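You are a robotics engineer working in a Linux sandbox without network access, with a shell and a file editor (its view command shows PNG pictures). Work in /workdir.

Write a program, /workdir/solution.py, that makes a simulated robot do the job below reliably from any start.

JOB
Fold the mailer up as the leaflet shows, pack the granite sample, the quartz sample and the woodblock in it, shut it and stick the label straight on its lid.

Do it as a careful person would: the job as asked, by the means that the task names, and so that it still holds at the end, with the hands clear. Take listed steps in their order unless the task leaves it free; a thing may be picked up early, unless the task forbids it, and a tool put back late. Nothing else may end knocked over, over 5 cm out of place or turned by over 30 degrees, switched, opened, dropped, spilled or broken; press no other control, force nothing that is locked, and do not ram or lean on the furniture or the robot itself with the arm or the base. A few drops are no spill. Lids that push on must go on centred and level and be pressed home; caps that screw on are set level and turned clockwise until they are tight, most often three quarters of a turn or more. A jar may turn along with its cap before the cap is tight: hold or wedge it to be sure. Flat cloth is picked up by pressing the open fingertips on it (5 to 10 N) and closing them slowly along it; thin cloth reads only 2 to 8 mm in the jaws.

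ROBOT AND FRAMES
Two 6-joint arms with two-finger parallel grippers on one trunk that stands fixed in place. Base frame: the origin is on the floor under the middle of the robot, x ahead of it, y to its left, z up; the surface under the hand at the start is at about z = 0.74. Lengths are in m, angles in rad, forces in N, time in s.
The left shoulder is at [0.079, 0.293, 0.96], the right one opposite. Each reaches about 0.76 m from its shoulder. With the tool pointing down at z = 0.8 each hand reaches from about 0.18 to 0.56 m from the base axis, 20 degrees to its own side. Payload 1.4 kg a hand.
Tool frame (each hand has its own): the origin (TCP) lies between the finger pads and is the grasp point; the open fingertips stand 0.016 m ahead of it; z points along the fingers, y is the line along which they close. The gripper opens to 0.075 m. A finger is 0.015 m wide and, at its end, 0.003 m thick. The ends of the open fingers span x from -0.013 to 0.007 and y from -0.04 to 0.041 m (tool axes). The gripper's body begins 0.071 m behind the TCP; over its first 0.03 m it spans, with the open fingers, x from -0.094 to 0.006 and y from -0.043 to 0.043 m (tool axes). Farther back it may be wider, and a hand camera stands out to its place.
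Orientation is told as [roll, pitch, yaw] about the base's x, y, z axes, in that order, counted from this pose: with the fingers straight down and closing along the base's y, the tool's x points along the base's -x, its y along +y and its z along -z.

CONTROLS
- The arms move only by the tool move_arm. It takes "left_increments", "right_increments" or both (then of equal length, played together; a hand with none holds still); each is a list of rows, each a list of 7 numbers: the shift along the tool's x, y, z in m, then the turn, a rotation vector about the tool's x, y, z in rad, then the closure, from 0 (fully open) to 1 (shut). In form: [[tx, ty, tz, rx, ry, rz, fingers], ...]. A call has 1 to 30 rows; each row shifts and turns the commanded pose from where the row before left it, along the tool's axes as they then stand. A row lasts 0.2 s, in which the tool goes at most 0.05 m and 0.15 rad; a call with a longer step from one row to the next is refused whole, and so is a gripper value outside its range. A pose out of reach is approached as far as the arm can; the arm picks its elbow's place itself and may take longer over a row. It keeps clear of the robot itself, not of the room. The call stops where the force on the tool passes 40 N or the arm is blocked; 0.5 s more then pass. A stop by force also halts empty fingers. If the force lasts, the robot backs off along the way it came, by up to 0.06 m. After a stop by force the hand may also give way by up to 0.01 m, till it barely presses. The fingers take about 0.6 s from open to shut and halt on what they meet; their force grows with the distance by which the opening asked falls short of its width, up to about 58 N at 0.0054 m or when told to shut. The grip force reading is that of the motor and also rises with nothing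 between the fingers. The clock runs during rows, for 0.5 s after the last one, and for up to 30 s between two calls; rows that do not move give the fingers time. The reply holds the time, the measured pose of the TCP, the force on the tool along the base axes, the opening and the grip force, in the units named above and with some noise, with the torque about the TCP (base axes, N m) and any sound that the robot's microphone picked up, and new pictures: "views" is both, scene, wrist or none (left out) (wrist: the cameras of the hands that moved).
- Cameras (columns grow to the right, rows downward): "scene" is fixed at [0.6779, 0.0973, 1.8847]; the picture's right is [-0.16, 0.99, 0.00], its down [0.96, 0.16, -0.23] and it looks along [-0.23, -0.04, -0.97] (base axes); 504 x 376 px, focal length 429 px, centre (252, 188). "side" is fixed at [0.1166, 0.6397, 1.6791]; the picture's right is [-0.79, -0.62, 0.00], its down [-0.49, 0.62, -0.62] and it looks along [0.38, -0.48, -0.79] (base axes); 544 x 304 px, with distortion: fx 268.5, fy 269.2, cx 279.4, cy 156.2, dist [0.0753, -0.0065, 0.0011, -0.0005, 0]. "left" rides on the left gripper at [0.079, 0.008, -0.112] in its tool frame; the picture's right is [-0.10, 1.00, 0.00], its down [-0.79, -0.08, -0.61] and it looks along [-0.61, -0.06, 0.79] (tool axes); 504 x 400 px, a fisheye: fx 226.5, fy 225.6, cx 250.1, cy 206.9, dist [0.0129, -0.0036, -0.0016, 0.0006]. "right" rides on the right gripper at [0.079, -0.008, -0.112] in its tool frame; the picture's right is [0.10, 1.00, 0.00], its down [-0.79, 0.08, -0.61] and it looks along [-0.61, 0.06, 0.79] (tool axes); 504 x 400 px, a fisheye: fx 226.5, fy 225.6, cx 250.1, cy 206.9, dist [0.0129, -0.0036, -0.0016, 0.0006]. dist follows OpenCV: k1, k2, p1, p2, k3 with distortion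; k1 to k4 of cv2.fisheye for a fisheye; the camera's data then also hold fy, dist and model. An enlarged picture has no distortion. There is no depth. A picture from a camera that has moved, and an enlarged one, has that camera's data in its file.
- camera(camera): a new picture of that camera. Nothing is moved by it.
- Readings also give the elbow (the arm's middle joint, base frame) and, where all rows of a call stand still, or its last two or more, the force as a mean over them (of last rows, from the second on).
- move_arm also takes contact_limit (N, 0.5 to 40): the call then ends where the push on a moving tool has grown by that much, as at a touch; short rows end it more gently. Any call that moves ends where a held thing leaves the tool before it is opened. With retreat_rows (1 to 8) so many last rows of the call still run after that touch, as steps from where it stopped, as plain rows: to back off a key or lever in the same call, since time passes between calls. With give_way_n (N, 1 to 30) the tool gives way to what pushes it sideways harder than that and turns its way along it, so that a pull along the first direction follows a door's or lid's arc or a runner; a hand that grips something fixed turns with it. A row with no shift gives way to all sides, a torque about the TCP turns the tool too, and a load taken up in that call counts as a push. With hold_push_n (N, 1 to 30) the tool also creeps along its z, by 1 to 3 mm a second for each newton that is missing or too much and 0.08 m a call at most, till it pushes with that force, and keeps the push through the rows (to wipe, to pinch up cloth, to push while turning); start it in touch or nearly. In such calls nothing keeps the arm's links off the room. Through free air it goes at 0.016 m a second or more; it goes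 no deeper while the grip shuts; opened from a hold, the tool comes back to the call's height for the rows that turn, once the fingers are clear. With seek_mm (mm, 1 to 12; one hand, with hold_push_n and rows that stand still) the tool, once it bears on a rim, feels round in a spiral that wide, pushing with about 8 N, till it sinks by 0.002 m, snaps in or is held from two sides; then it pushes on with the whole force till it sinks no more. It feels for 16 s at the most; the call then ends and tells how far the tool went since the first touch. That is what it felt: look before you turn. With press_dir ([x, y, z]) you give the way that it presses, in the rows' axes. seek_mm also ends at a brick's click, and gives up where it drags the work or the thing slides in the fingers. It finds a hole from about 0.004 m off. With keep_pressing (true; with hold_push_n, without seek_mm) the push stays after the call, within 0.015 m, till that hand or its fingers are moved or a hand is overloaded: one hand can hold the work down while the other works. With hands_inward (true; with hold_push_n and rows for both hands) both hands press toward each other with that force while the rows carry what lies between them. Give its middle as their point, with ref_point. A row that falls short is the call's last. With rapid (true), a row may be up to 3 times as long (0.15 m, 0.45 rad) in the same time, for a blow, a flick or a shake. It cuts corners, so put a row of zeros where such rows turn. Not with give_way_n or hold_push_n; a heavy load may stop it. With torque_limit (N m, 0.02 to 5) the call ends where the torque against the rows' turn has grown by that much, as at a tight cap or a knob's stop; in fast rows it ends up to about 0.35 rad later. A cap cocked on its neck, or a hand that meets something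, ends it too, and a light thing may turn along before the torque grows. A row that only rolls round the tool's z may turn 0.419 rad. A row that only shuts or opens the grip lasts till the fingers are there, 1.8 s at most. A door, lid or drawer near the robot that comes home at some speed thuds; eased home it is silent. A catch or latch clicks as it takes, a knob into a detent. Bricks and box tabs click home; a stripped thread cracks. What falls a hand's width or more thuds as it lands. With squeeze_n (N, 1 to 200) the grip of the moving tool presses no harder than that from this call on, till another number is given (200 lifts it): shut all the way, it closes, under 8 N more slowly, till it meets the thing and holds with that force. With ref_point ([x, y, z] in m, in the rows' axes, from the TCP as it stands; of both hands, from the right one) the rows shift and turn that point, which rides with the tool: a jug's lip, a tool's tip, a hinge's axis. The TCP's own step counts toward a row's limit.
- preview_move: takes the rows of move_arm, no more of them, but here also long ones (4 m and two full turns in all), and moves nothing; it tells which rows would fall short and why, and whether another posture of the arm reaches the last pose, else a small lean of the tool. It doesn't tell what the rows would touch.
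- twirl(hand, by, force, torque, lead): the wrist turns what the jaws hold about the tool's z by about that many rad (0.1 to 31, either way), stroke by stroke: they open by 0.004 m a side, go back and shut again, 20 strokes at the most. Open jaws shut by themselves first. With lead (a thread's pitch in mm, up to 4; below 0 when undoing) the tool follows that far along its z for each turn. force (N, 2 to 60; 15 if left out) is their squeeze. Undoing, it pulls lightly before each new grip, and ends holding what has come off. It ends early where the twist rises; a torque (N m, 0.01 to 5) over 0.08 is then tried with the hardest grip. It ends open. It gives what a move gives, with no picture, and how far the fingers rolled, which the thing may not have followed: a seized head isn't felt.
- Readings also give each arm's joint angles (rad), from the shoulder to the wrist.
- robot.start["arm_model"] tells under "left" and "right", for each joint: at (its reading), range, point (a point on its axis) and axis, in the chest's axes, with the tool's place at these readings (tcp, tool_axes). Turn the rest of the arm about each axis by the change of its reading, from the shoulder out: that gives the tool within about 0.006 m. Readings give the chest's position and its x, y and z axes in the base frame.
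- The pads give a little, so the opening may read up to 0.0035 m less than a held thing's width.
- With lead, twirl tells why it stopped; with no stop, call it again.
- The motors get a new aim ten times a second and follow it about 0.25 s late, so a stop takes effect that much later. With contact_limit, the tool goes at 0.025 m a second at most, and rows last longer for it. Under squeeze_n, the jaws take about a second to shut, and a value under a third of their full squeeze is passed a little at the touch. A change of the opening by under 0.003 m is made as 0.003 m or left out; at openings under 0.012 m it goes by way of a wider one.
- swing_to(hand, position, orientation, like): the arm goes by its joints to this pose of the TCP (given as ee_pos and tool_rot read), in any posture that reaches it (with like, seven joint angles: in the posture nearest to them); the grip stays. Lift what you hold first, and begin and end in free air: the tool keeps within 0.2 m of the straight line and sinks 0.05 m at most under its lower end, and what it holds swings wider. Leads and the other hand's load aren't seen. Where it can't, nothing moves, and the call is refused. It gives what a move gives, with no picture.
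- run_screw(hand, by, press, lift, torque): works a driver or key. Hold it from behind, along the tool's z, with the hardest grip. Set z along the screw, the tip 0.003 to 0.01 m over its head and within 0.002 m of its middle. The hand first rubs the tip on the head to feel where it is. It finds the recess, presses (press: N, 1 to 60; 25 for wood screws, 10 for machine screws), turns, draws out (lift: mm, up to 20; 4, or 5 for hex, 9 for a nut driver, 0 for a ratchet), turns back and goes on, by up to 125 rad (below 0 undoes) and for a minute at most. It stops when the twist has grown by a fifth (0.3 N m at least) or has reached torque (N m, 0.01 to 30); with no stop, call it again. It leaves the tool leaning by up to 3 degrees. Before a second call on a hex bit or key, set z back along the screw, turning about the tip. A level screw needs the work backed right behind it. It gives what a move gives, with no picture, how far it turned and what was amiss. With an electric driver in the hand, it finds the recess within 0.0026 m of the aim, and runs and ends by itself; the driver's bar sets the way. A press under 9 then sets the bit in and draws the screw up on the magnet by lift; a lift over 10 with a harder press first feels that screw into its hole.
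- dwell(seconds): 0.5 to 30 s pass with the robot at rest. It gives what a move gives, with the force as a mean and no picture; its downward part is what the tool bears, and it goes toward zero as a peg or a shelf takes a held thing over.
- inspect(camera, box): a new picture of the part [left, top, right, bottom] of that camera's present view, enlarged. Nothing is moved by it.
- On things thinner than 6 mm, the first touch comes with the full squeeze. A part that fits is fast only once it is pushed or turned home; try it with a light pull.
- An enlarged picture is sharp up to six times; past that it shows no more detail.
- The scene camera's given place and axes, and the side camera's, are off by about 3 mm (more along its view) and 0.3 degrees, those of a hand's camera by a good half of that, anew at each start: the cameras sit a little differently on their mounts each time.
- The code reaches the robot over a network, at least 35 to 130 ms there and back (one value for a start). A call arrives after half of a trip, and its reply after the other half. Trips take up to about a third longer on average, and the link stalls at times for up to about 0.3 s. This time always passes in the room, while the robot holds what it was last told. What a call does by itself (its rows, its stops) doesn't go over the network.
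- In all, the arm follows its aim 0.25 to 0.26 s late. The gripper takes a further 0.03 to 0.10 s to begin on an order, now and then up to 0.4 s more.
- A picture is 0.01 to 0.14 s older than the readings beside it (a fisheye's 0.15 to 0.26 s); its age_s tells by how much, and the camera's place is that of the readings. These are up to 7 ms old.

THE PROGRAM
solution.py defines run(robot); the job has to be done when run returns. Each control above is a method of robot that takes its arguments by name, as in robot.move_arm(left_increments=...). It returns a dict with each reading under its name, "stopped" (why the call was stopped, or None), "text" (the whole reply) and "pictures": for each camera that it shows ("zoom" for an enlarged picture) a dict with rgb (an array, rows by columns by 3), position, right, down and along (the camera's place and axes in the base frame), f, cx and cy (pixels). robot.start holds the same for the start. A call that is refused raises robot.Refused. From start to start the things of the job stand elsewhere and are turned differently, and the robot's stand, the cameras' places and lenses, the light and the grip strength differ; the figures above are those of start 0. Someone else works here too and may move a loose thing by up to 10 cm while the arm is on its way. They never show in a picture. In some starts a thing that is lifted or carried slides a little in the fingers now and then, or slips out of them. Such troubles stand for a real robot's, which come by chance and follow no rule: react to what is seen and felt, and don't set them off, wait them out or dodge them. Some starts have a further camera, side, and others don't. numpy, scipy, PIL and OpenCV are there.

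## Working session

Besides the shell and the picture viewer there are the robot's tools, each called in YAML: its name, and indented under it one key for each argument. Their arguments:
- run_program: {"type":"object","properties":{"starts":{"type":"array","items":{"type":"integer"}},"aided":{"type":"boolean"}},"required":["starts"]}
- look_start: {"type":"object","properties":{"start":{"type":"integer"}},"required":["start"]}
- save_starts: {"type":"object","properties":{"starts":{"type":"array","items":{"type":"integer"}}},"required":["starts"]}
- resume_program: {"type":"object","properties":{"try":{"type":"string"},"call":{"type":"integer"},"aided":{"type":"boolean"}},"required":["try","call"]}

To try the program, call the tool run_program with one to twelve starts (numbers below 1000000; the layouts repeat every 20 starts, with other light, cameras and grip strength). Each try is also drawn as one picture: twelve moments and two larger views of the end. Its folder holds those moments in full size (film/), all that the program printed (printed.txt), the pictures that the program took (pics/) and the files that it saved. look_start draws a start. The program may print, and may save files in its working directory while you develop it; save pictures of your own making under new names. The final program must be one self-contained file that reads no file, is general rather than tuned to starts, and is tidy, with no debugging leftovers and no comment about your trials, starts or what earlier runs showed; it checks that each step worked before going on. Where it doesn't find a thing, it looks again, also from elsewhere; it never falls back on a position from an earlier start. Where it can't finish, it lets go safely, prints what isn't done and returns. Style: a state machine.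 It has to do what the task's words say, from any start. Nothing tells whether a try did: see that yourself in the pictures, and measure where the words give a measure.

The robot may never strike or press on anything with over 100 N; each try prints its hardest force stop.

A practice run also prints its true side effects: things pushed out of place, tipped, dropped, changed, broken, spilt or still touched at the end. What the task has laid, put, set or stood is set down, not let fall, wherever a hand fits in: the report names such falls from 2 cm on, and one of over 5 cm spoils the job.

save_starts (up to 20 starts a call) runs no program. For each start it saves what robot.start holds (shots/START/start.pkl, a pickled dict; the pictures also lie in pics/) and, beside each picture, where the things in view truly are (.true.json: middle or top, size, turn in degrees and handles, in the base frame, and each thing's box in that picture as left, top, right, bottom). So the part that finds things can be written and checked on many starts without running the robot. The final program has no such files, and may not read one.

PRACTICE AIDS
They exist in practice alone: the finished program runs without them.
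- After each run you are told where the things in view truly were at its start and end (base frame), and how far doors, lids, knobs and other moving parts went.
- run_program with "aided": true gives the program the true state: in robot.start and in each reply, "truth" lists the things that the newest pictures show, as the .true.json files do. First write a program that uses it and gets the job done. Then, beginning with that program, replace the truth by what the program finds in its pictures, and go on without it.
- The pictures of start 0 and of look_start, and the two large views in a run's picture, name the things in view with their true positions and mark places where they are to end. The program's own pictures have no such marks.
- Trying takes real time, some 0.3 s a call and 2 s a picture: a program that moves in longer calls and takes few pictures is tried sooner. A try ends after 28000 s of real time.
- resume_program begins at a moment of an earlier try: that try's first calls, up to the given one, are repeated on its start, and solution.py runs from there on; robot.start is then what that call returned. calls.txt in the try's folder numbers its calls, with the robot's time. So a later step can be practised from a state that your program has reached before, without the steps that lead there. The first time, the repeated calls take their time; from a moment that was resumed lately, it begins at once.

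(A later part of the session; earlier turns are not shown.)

```bash
cd /workdir && ls && wc -l src/*.py dev.py tools/*.py
```

```text
dev.py
exp
old
pics
runs
shots
solution.py
src
start0
tools
view
   101 src/a_kin.py
    55 src/b_cam.py
   125 src/c_model.py
   133 src/d_track.py
   150 src/d_u_things.py
   320 src/e_rig.py
   123 src/g_work.py
   291 src/g_x_arrange.py
   241 src/h_fold.py
    51 src/i_pack.py
    99 src/j_lid.py
    98 src/k_label.py
   121 dev.py
    32 tools/body.py
     8 tools/build.py
    30 tools/cal.py
    61 tools/common.py
    80 tools/dry.py
    18 tools/geo.py
    19 tools/layouts.py
    14 tools/mont.py
    42 tools/plan.py
    41 tools/pose.py
    14 tools/see.py
    34 tools/swept.py
  2301 total
```

```bash
cd /workdir && cat src/a_kin.py src/b_cam.py src/c_model.py
```

```text
import itertools
import math
import re

import cv2
import numpy as np
from scipy.optimize import minimize
from scipy.spatial.transform import Rotation

DOWN = np.diag([-1.0, 1.0, -1.0])
EX, EY, EZ = np.eye(3)
SIDE = {"left": 1.0, "right": -1.0}
Q_LOW = np.array([-2.58309, -1.53589, 0.03491, -1.53589, 0.03491, -2.05949])
Q_HIGH = np.array([3.01942, 2.05949, 3.05433, 1.53589, 3.10669, 2.05949])
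Q_ZERO = np.array([0, 0, math.pi / 2, 0, math.pi / 2, 0])


def unit(v):
    v = np.asarray(v, float)
    return v / np.linalg.norm(v)


def rot(axis, angle):
    x, y, z = axis
    c, s = math.cos(angle), math.sin(angle)
    k = 1 - c
    return np.array([[c + x * x * k, x * y * k - z * s, x * z * k + y * s],
                     [x * y * k + z * s, c + y * y * k, y * z * k - x * s],
                     [x * z * k - y * s, y * z * k + x * s, c + z * z * k]])


def rotvec(R):
    return Rotation.from_matrix(R).as_rotvec()


def from_rotvec(v):
    a = np.linalg.norm(v)
    return rot(v / a, a) if a > 1e-12 else np.eye(3)


def from_rpy(rpy):
    return Rotation.from_euler("xyz", rpy).as_matrix() @ DOWN


def tool(heading, tilt=0.0, lean=0.0):
    """The tool pointing down with its bulk toward `heading`, tilted back from it and leaning to its right (degrees)."""
    return rot(EZ, math.radians(heading)) @ rot(EY, -math.radians(tilt)) @ rot(EX, math.radians(lean)) @ DOWN


def cos_sin(degrees):
    return math.cos(math.radians(degrees)), math.sin(math.radians(degrees))


def wrap(angle):
    return (angle + math.pi) % (2 * math.pi) - math.pi


def chain(hand, q):
    """Joint points, joint axes and the tool's pose (base frame) for six joint angles."""
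    s = SIDE[hand]
    points = np.array([[0.06, 0, 0], [0.08, 0, 0], [0.08, 0, 0.264], [0.325, 0, 0.324],
                       [0.399, 0, 0.324], [0.4343, 0, 0.324], [0.5654, 0, 0.28]])
    axes = np.array([[0, 0, -s], [0, 1, 0], [0, 1, 0], [0, 1, 0], [0, 0, s], [-s, 0, 0]], float)
    R, p = np.eye(3), np.array([0.06, 0.3 * s, 0.96])
    P, A = [], []
    for j in range(6):
        P.append(p)
        A.append(R @ axes[j])
        R = R @ rot(axes[j], q[j] - Q_ZERO[j])
        p = p + R @ (points[j + 1] - points[j])
    return np.array(P), np.array(A), p, R @ np.array([[0, 0, 1.0], [0, 1, 0], [-1, 0, 0]])


def solve_arm(hand, p, R):
    """The elbow-up joint angles for a tool pose. Out of reach, the elbow comes out bent the wrong way."""
    s = SIDE[hand]
    z = R[:, 2]
    w = p - 0.044 * R[:, 0] - 0.1664 * z - np.array([0.06, 0.3 * s, 0.96])
    turn = math.atan2(w[1], w[0])
    B = rot(EZ, -turn)
    w, z, y = B @ w, B @ z, B @ R[:, 1]
    pitch = math.atan2(-z[2], z[0])
    if pitch < -math.pi / 2:
        pitch += 2 * math.pi
    swing = math.asin(max(-1.0, min(1.0, z[1])))
    y = (rot(EY, pitch) @ rot(EZ, swing)).T @ y
    roll = math.atan2(y[2], y[1])
    x, h = w[0] - 0.02 - 0.074 * math.cos(pitch), w[2] + 0.074 * math.sin(pitch)
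    upper, fore, d = 0.264, math.hypot(0.245, 0.06), math.hypot(x, h)
    c = (d * d - upper * upper - fore * fore) / (2 * upper * fore)
    bend = math.acos(max(c, -1)) if c < 1 else 1 - c
    q2 = math.atan2(x, h) - math.atan2(fore * math.sin(bend), upper + fore * math.cos(bend))
    q3 = bend + math.atan2(0.06, 0.245)
    q4 = pitch - q2 - (q3 - math.pi / 2)
    return np.array([-s * turn, q2, q3, q4, math.pi / 2 + s * swing, -s * roll])


def margin(hand, p, R, offsets=0.0):
    """How far (rad) the nearest joint stays from its stop at this pose; below 0 it is out of reach."""
    q = solve_arm(hand, p, R)
    return float(min((q - offsets - Q_LOW).min(), (Q_HIGH - q + offsets).min(), q[2] - 0.3))


class Picture:
    """One camera picture with its projection."""

    def __init__(self, data):
        self.rgb = np.asarray(data["rgb"])
        self.position = np.array(data["position"], float)
        self.axes = np.array([data["right"], data["down"], data["along"]], float)
        self.f = np.array([data["f"], data.get("fy", data["f"])], float)
        self.centre = np.array([data["cx"], data["cy"]], float) - 0.5
        self.dist = np.array(data.get("dist", [0] * 5), float)
        self.model = data.get("model", "pinhole")

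    def project(self, points):
        c = (np.asarray(points, float) - self.position) @ self.axes.T
        x, y, z = c[..., 0], c[..., 1], c[..., 2]
        k = self.dist
        if self.model == "fisheye":
            r = np.maximum(np.hypot(x, y), 1e-9)
            t = np.arctan2(r, z)
            t2 = t * t
            s = t * (1 + t2 * (k[0] + t2 * (k[1] + t2 * (k[2] + t2 * k[3])))) / r
            x, y = x * s, y * s
        else:
            z = np.maximum(z, 1e-3)
            x, y = x / z, y / z
            r2 = np.minimum(x * x + y * y, 4.0)
            s = 1 + r2 * (k[0] + r2 * (k[1] + r2 * k[4]))
            x, y = (x * s + 2 * k[2] * x * y + k[3] * (r2 + 2 * x * x),
                    y * s + 2 * k[3] * x * y + k[2] * (r2 + 2 * y * y))
        return np.stack([x, y], -1) * self.f + self.centre

    def rays(self, pixels):
        n = (np.asarray(pixels, float).reshape(-1, 2) - self.centre) / self.f
        k = self.dist
        if self.model == "fisheye":
            d = np.maximum(np.hypot(n[:, 0], n[:, 1]), 1e-9)
            t = d.copy()
            for _ in range(8):
                t2 = t * t
                t = d / (1 + t2 * (k[0] + t2 * (k[1] + t2 * (k[2] + t2 * k[3]))))
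            c = np.c_[n * (np.sin(t) / d)[:, None], np.cos(t)]
        else:
            n = cv2.undistortPoints(n[:, None], np.eye(3), k)[:, 0]
            c = np.c_[n, np.ones(len(n))]
        return c @ self.axes

    def on_level(self, pixels, z):
        r = self.rays(pixels)
        return self.position + r * ((z - self.position[2]) / r[:, 2])[:, None]

    def sample(self, points, image=None):
        uv = self.project(points).astype(np.float32)
        return cv2.remap(self.rgb if image is None else image, uv[..., 0], uv[..., 1], cv2.INTER_LINEAR)

MM = 0.001
TABLE = 0.74
CARD = 3.0


def mirrored(half):
    return half + [(-u, v) for u, v in half[::-1] if u]


def cut_pattern():
    """The blank's panels: parent, a point on the crease, the way out from it, and the outline (mm, lying flat).

    u runs to the mailer's right, v from its front wall to its lid. Left and right are those of a person before it."""
    ear = [(99.8, 62.5), (151, 62.5), (155, 66.5), (155, 104), (130, 118.5), (99.8, 120.5)]
    panels = {
        "floor": (None, (0, 0), (0, 0), mirrored([(103.3, -59), (103.3, 59)])),
        "front": ("floor", (0, -59), (0, -1),
                  mirrored([(0, -111), (5.5, -112.5), (9.5, -116.5), (11, -122), (99.8, -122), (99.8, -59)])),
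        "back": ("floor", (0, 59), (0, 1), mirrored([(99.8, 59), (99.8, 122)])),
        "lid": ("back", (0, 122), (0, 1), mirrored([(92, 122), (92, 236.4)])),
        "tuck": ("lid", (0, 236.4), (0, 1),
                 mirrored([(87.5, 236.4), (87.5, 272), (86, 280), (81, 287.5), (74, 292.5), (65, 294)]))}
    for side, s in (("left", -1), ("right", 1)):
        for name, parent, outline in (
                ("front ear", "front", [(u, -v) for u, v in ear]),
                ("back ear", "back", ear),
                ("outer", "floor", [(103.3, -59), (110, -60.5), (166.3, -60.5), (166.3, 60.5), (110, 60.5), (103.3, 59)]),
                ("top", side + " outer", [(166.3, -56.5), (173.2, -56.5), (173.2, 56.5), (166.3, 56.5)]),
                ("inner", side + " top", [(173.2, -56.5), (234.5, -53.5), (234.5, -42), (237.5, -41), (237.5, -21),
                                          (234.5, -20), (234.5, 20), (237.5, 21), (237.5, 41), (234.5, 42),
                                          (234.5, 53.5), (173.2, 56.5)]),
                ("wing", "lid", [(92, 125), (100, 126.5), (110, 131), (120, 139), (130, 150), (138, 161),
                                 (146.5, 174), (146.5, 211.5), (92, 230)])):
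            panels[side + " " + name] = (parent, (s * outline[0][0], 0), (s, 0), [(s * u, v) for u, v in outline])
    return panels


PANELS = cut_pattern()
NAMES = list(PANELS)
SLOTS = [[(a * u, b * v) for u, v in ((94.5, 18.5), (94.5, 43.5), (99.2, 43.5), (99.2, 18.5))]
         for a in (-1, 1) for b in (-1, 1)]


def pattern_map():
    """The flat blank as a picture of panel numbers, four pixels to the millimetre."""
    image = np.full((1800, 2000), 255, np.uint8)
    for number, outline in [(i, PANELS[n][3]) for i, n in enumerate(NAMES)] + [(255, s) for s in SLOTS]:
        cv2.fillPoly(image, [np.round((np.array(outline) + (250, 140)) * 4).astype(np.int32)], number)
    return image


PATTERN = pattern_map()


def panel_at(uv):
    """The number of the panel at these places (mm) of the flat blank, 255 beside it."""
    ij = np.clip(np.nan_to_num(np.round((uv + (250, 140)) * 4)), 0, (1999, 1799)).astype(int)
    return PATTERN[ij[..., 1], ij[..., 0]]


def rim_samples(spacing=3.0):
    """Points along every panel's outline: panel number, place (mm) and outward direction."""
    out = []
    for number, outline in [(i, PANELS[n][3]) for i, n in enumerate(NAMES)] + [(0, s) for s in SLOTS]:
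        corners = np.array(outline, float)
        for a, b in zip(corners, np.roll(corners, -1, 0)):
            length = np.linalg.norm(b - a)
            normal = np.array([b[1] - a[1], a[0] - b[0]]) / length
            if panel_at((a + b) / 2 - 0.8 * normal) != number:
                normal = -normal
            count = int(length / spacing - 0.4)
            out += [(number, *(a + (b - a) * (k + 1) / (count + 1)), *normal) for k in range(count)]
    out = np.array(out)
    return out[:, 0].astype(int), out[:, 1:3], out[:, 3:5]


RIM_PANEL, RIM_PLACE, RIM_OUT = rim_samples()


def lineage(name):
    return [] if name == "floor" else lineage(PANELS[name][0]) + [name]


class Mailer:
    """Where the mailer's floor lies and how far (degrees) each panel is folded."""

    def __init__(self, p, R, angles=None):
        self.p, self.R = np.array(p, float), np.array(R, float)
        self.angles = dict.fromkeys(NAMES[1:], 0.0)
        self.angles.update(angles or {})

    @classmethod
    def lying(cls, x, y, yaw, angles=None):
        return cls((x, y, TABLE), rot(EZ, yaw), angles)

    @property
    def yaw(self):
        return math.atan2(self.R[1, 0], self.R[0, 0])

    def folded(self, angles):
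        return Mailer(self.p, self.R, {**self.angles, **angles})

    def at(self, u, v, z):
        return self.p + self.R @ np.array([u, v, z]) * MM

    def frames(self):
        """For each panel the turn and shift that take its flat middle plane (m) into the base frame."""
        frames = {"floor": (self.R, self.at(0, 0, CARD / 2))}
        for name in NAMES[1:]:
            parent, crease, out, _ = PANELS[name]
            R, p = frames[parent]
            turned = R @ rot((out[1], -out[0], 0), math.radians(self.angles[name]))
            frames[name] = (turned, p + (R - turned)[:, :2] @ crease * MM)
        return frames

    def covers(self, origin, rays):
        """Which panel each ray meets first (255 for none), and after what length."""
        nearest, depth = np.full(len(rays), 255), np.full(len(rays), np.inf)
        for number, (R, p) in enumerate(self.frames().values()):
            o, d = (origin - p) @ R / MM, rays @ R
            length = -o[2] / np.where(np.abs(d[:, 2]) < 1e-9, 1e-9, d[:, 2])
            hit = (panel_at(o[:2] + length[:, None] * d[:, :2]) == number) & (length > 0) & (length * MM < depth)
            nearest[hit], depth[hit] = number, length[hit] * MM
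        return nearest, depth
```

```bash
cd /workdir && cat src/d_track.py src/d_u_things.py
```

```text
WARMTH_GAP = 0.73


class View(Picture):
    """A picture with its pixels sorted into card (tone near 1) and table (tone near 0)."""

    def __init__(self, data):
        super().__init__(data)
        smooth = cv2.GaussianBlur(self.rgb.astype(np.float32), (0, 0), 0.9)
        warmth = np.log((smooth[..., 0] + 4) / (smooth[..., 2] + 4))
        levels = np.arange(-0.7, 1.0, 0.01)
        counts = np.histogram(warmth[smooth.max(-1) > 35], np.r_[levels, 1.0])[0].astype(np.float32)
        counts = np.sqrt(cv2.GaussianBlur(counts[None], (0, 0), 4)[0] + 1)
        table = levels[15 + np.argmax(counts[15:75] * counts[88:148])]
        self.red = smooth[..., 0]
        self.tone = ((warmth - table) / WARMTH_GAP).astype(np.float32)
        self.tone[smooth.max(-1) < 14] = 0.5

    def read(self, image, pixels, outside=0.5):
        pixels = pixels.astype(np.float32)
        return cv2.remap(image, pixels[..., 0], pixels[..., 1], cv2.INTER_LINEAR, borderValue=outside)


def outline_points(view, mailer):
    """The points of the mailer's outline in this view: panel, place, pixel, and the picture's outward direction."""
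    frames = list(mailer.frames().values())
    R, p = np.array([f[0] for f in frames])[RIM_PANEL], np.array([f[1] for f in frames])[RIM_PANEL]
    middle = p + np.einsum("nij,nj->ni", R[:, :, :2], RIM_PLACE) * MM
    out = np.einsum("nij,nj->ni", R[:, :, :2], RIM_OUT)
    sight = middle - view.position
    sight /= np.linalg.norm(sight, axis=1)[:, None]
    facing = np.einsum("ni,ni->n", R[:, :, 2], sight)
    points = middle - np.sign(facing)[:, None] * R[:, :, 2] * CARD / 2 * MM
    pixels = view.project(points)
    along = view.project(points + np.cross(R[:, :, 2], out) * MM) - pixels
    across = along[:, ::-1] * (1, -1) / np.maximum(np.linalg.norm(along, axis=1), 1e-9)[:, None]
    across *= np.sign(((view.project(points + out * MM) - pixels) * across).sum(1))[:, None]
    height, width = view.red.shape
    keep = (np.abs(facing) > 0.15) & (sight @ view.axes[2] > 0.3)
    keep &= ((pixels > 4) & (pixels < (width - 5, height - 5))).all(1)
    for beyond in (1.0, 3.2):
        keep[keep] = mailer.covers(view.position, middle[keep] + out[keep] * beyond * MM - view.position)[0] == 255
    return RIM_PANEL[keep], points[keep], pixels[keep], across[keep]


def find_edges(view, pixels, across, reach):
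    """How far (px) outward from each pixel the card gives way to the table; nan where it does not."""
    steps = np.arange(-reach - 4, reach + 8.0)
    line = pixels[:, None] + across[:, None] * steps[:, None]
    red, tone = view.read(view.red, line, 0), view.read(view.tone, line)
    n = len(steps) - 11
    drop = (red[:, 2:n + 4] - red[:, 4:n + 6]) / (red[:, 1:n + 3] + 10)
    before, here, after = drop[:, :-2], drop[:, 1:-1], drop[:, 2:]
    table = np.min([tone[:, 4 + k:4 + k + n] for k in range(1, 7)], 0) < 0.25
    good = (here >= before) & (here > after) & (here > 0.07) & (tone[:, 2:2 + n] > 0.72) & table
    place = steps[4:4 + n] + 0.5 * (before - after) / np.minimum(before - 2 * here + after, -1e-6)
    best = np.argmax(np.where(good, here / (1 + np.abs(place) / reach) ** 2, 0), 1)
    rows = np.arange(len(pixels))
    return np.where(good[rows, best], place[rows, best], np.nan)


def fit_mailer(view, guess, doubt, loose=None, reaches=(24, 16, 10, 6, 4, 3, 3)):
    """Lays the mailer's outline on the picture's.

    doubt: the covariance of the guess's shift and turn; loose: how unsure some creases are (degrees).
    Returns the mailer, what the picture tells of its pose (6 x 6) and how many points of the outline agree."""
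    loose = loose or {}
    prior = np.diag(np.r_[np.zeros(6), 1 / np.radians(list(loose.values())) ** 2])
    prior[:6, :6] = np.linalg.inv(doubt)
    x, mailer, told, agreeing = np.zeros(len(prior)), guess, np.zeros_like(prior), 0
    for reach in reaches:
        panel, points, pixels, across = outline_points(view, mailer)
        miss = find_edges(view, pixels, across, reach) if len(pixels) else np.zeros(0)
        seen = np.isfinite(miss)
        if seen.sum() < 12:
            return guess, np.zeros((6, 6)), 0
        panel, points, pixels, across, miss = panel[seen], points[seen], pixels[seen], across[seen], miss[seen]
        slope = np.stack([((view.project(points + e * 1e-5) - pixels) * across).sum(1) / 1e-5 for e in np.eye(3)], 1)
        J = [*slope.T, *np.cross(points - mailer.p, slope).T]
        frames = mailer.frames()
        for name in loose:
            (R, p), (_, crease, out, _) = frames[name], PANELS[name]
            carried = np.array([name in lineage(n) for n in NAMES])[panel]
            J.append(carried * (np.cross(points - p - R[:, :2] @ crease * MM, slope) @ R @ (out[1], -out[0], 0)))
        J, step = np.array(J).T, np.zeros(len(x))
        for scale in np.geomspace(reach, max(reach / 6, 0.7), 5):
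            weight = 1 / (1 + ((miss - J @ step) / scale) ** 2) ** 2
            told = J.T @ (J * weight[:, None]) / (2 * scale) ** 2
            step = np.linalg.solve(told + prior, J.T @ (weight * miss) / (2 * scale) ** 2 - prior @ x)
        x += step
        turn = from_rotvec(x[3:6])
        mailer = Mailer(guess.p + x[:3], turn @ guess.R,
                        {**guess.angles, **{n: guess.angles[n] + math.degrees(a) for n, a in zip(loose, x[6:])}})
        agreeing = int((np.abs(miss - J @ step) < 1.2).sum())
    if loose:
        told = told[:6, :6] - told[:6, 6:] @ np.linalg.solve((told + prior)[6:, 6:], told[6:, :6])
    return mailer, told, agreeing


def table_map(view, image, low, high, cell, z=TABLE, outside=0.5):
    """The picture laid out on a level plane: rows run along x, columns along y."""
    x, y = np.meshgrid(np.arange(low[0], high[0], cell), np.arange(low[1], high[1], cell), indexing="ij")
    return view.read(image, view.project(np.stack([x, y, np.full_like(x, z)], -1)), outside)


def search_blank(view):
    """The flat blank anywhere on the table, or None."""
    cell, low, half = 0.005, np.array([-0.1, -0.6]), 0.32
    tone = table_map(view, view.tone, low, (1.0, 0.85), cell)
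    evidence = (tone > 0.7).astype(np.float32) - (tone < 0.3)
    offsets = np.stack(np.meshgrid(*[np.arange(-half, half + 1e-6, cell)] * 2, indexing="ij"), -1) / MM
    best = (-np.inf,)
    for yaw in np.radians(np.arange(0, 360, 4)):
        inside = (panel_at(offsets @ rot(EZ, yaw)[:2, :2]) != 255).astype(np.float32)
        score = cv2.matchTemplate(evidence, 2 * inside - cv2.dilate(inside, np.ones((9, 9))), cv2.TM_CCORR)
        _, top, _, (j, i) = cv2.minMaxLoc(score)
        best = max(best, (top / inside.sum(), *(low + half + np.array([i, j]) * cell), yaw))
    mailer, _, agreeing = fit_mailer(view, Mailer.lying(*best[1:]), lying_doubt(0.01, 0.06), reaches=(6, 4, 3, 3))
    return Mailer.lying(*mailer.p[:2], mailer.yaw) if best[0] > 0.6 and agreeing > 120 else None


def lying_doubt(shift, turn):
    return np.diag([shift, shift, 1e-5, 1e-5, 1e-5, turn]) ** 2


def near_edge(view):
    """The x of the table's edge before the robot."""
    cell, first = 0.001, 0.12
    tone = np.clip(table_map(view, view.tone, (first, -0.45), (0.42, 0.5), cell), -0.1, 0.45)
    step = np.percentile(tone[:-8] - tone[8:], 55, axis=1)
    weight = np.maximum(step - 0.6 * step.max(), 0) * (np.abs(np.arange(len(step)) - step.argmax()) < 10)
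    return first + cell * (4 + weight @ np.arange(len(step)) / weight.sum())


BLOCK = np.array([0.072, 0.04, 0.018])
LABEL = np.array([0.08, 0.06, 0.0])
FEEDER = np.array([0.118, 0.12, 0.075])
LABEL_LEVEL = TABLE + FEEDER[2]
CELL, LOW, HIGH = 0.004, np.array([0.0, -0.8]), np.array([1.0, 0.9])


def ahead_of(pose):
    """The direction of a pose on the table, which is x, y and the heading (rad) of the thing's length."""
    return np.array([math.cos(pose[2]), math.sin(pose[2]), 0])


class Box:
    """An upright box."""

    def __init__(self, pose, size, foot=TABLE):
        self.half, self.R = np.array(size) / 2, rot(EZ, pose[2])
        self.middle = np.array([pose[0], pose[1], foot + self.half[2]])

    @property
    def corners(self):
        return self.middle + (np.array(list(itertools.product((-1, 1), repeat=3))) * self.half) @ self.R.T

    def distance(self, points):
        beyond = np.abs((points - self.middle) @ self.R) - self.half
        return np.linalg.norm(np.maximum(beyond, 0), axis=-1) + np.minimum(beyond.max(-1), 0)


def feeder_boxes(label):
    """The feeder's body, and the label that stands out from it."""
    return [Box(label + 0.043 * ahead_of(label), FEEDER), Box(label, (0.08, 0.1, 0.006), LABEL_LEVEL - 0.005)]


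def paint(image, pixels, value):
    """Fills the convex hull of these pixels."""
    hull = cv2.convexHull(np.round(np.clip(pixels, -2000, 4000) * 16).astype(np.int32))
    return cv2.fillConvexPoly(image, hull, value, cv2.LINE_AA, 4)


def strangeness(view, mailer, boxes):
    """For each pixel: 1 where it is not table, -1 where it is, and 0 on the mailer and the boxes."""
    known = np.zeros(view.tone.shape, np.uint8)
    for number, (R, p) in enumerate(mailer.frames().values()):
        paint(known, view.project(p + RIM_PLACE[RIM_PANEL == number] @ R[:, :2].T * MM), 1)
    for box in boxes:
        paint(known, view.project(box.corners), 1)
    return np.clip((view.tone - 0.22) / 0.12, -1, 1) * (1 - cv2.dilate(known, np.ones((3, 3))))


def whiteness(view):
    """For each pixel: 1 where it is white, -1 where it is as dark as the table."""
    grey = cv2.GaussianBlur(view.rgb.astype(np.float32), (0, 0), 0.7).mean(-1)
    level = grey / np.median(grey[view.tone < 0.15]) if (view.tone < 0.15).any() else 0 * grey
    return np.where(view.tone < 0.7, np.clip((level - 1.5) / 0.4, -1, 1), -1).astype(np.float32)


def best_places(layers, stencils, turns):
    """For each cell of the table's map, how well the stencils fit their layers there at best, and at what turn."""
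    offsets = np.stack(np.meshgrid(*[np.arange(-32, 33) * CELL] * 2, indexing="ij"), -1)
    scores = np.array([sum(cv2.filter2D(layer, -1, stencil.astype(np.float32))
                           for layer, stencil in zip(layers, stencils(offsets @ rot(EZ, turn)[:2, :2]))) for turn in turns])
    return scores.max(0), turns[scores.argmax(0)]


def patch(offsets, size, hole=(0, 0)):
    """A rectangle's stencil, which takes the mean."""
    inside = (np.abs(offsets) <= np.array(size[:2]) / 2).all(-1) & ~(np.abs(offsets) < np.array(hole[:2]) / 2).all(-1)
    return inside / inside.sum()


def peak(score, turn):
    i, j = np.unravel_index(score.argmax(), score.shape)
    return np.array([*(LOW + np.array([i, j]) * CELL), turn[i, j]])


def fit_box(view, evidence, guess, size, foot=TABLE):
    """Lays a box's outline on the evidence (1 for it, -1 against). Returns its pose and how well it stands out."""
    def covered(pose, size=size):
        return paint(np.zeros(evidence.shape, np.uint8), view.project(Box(pose, size, foot).corners), 255)

    steps = np.array([[0, 0, 0], [0.006, 0, 0], [0, 0.006, 0], [0, 0, 0.15]])
    for _ in range(2):
        guess = minimize(lambda pose: -np.vdot(covered(pose), evidence) / 255, guess, method="Nelder-Mead",
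                         options=dict(initial_simplex=guess + steps, xatol=0.002, fatol=0.5, maxfev=120)).x
    inside, around = covered(guess) > 127, covered(guess, size + (0.024, 0.024, 0)) > 127
    if not inside.any():
        return guess, 0.0
    return guess, (evidence[inside].mean() - evidence[around & ~inside].sum() / max((around & ~inside).sum(), 1)) / 2


def search_label(view):
    """The white label on its dark feeder, which stands free on the table; roughly, or None."""
    white = whiteness(view)
    dark, table = (view.tone > 0.13) & (view.tone < 0.36) & (white < -0.99), view.tone < 0.13
    layers = [table_map(view, image.astype(np.float32), LOW, HIGH, CELL, LABEL_LEVEL, 0) for image in (white, dark, table)]
    score, turn = best_places(layers, lambda o: (patch(o, LABEL), patch(o - (0.07, 0), (0.05, 0.11)),
                                                 2 * patch(o - (0.025, 0), (0.2, 0.2), (0.18, 0.17))),
                              np.radians(np.arange(0, 360, 8)))
    return peak(score, turn) if score.max() > 2.4 else None


def fit_label(view, guess):
    """The label's pose and how well it stands out; its print is painted over first."""
    width = np.linalg.norm(np.subtract(*view.project(np.r_[guess[:2], LABEL_LEVEL] + [(0, 0, 0), (0.008, 0, 0)])))
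    white = cv2.morphologyEx(whiteness(view), cv2.MORPH_CLOSE, disc(width / 2))
    return fit_box(view, white, guess, LABEL, LABEL_LEVEL)


def disc(radius):
    return cv2.getStructuringElement(cv2.MORPH_ELLIPSE, (2 * round(radius) + 1,) * 2)


def bulky(layer):
    """The cells of a map that belong to things much larger than a sample."""
    strange = (layer > 0.1).astype(np.uint8)
    return cv2.dilate(cv2.morphologyEx(strange, cv2.MORPH_OPEN, disc(0.044 / CELL)), disc(0.024 / CELL)) * strange > 0


def search_blocks(view, evidence, edge, count):
    """The poses of up to so many samples on the table."""
    layer = table_map(view, evidence, LOW, HIGH, CELL, TABLE + BLOCK[2] / 2)
    layer[bulky(layer)] = 0
    score, turn = best_places([layer], lambda o: [patch(o, BLOCK) - patch(o, BLOCK + 0.032, BLOCK + 0.012)],
                              np.radians(np.arange(0, 180, 12)))
    score[:round((edge - LOW[0]) / CELL)], found = 0, []
    while len(found) < count and score.max() > 1.2:
        guess = peak(score, turn)
        paint(score, (Box(guess, BLOCK + 0.03).corners[:, 1::-1] - LOW[::-1]) / CELL, 0)
        block, clearness = fit_box(view, evidence, guess, BLOCK)
        if clearness > 0.5:
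            found.append(block)
    return found


class Ground:
    """A map of the table that tells how far a place is from the cells marked on it."""

    def __init__(self, marked, outlines=()):
        marked = marked.astype(np.uint8) * 255
        for points in outlines:
            paint(marked, (points[:, 1::-1] - LOW[::-1]) / CELL, 255)
        away = [cv2.distanceTransform(cells.astype(np.uint8), cv2.DIST_L2, 5) for cells in (marked < 128, marked >= 128)]
        self.distances = (away[0] - away[1]) * CELL

    def room(self, points):
        cells = np.round((np.asarray(points)[..., :2] - LOW) / CELL).astype(int)
        cells = np.clip(cells, 0, np.array(self.distances.shape) - 1)
        return self.distances[cells[..., 0], cells[..., 1]]
```

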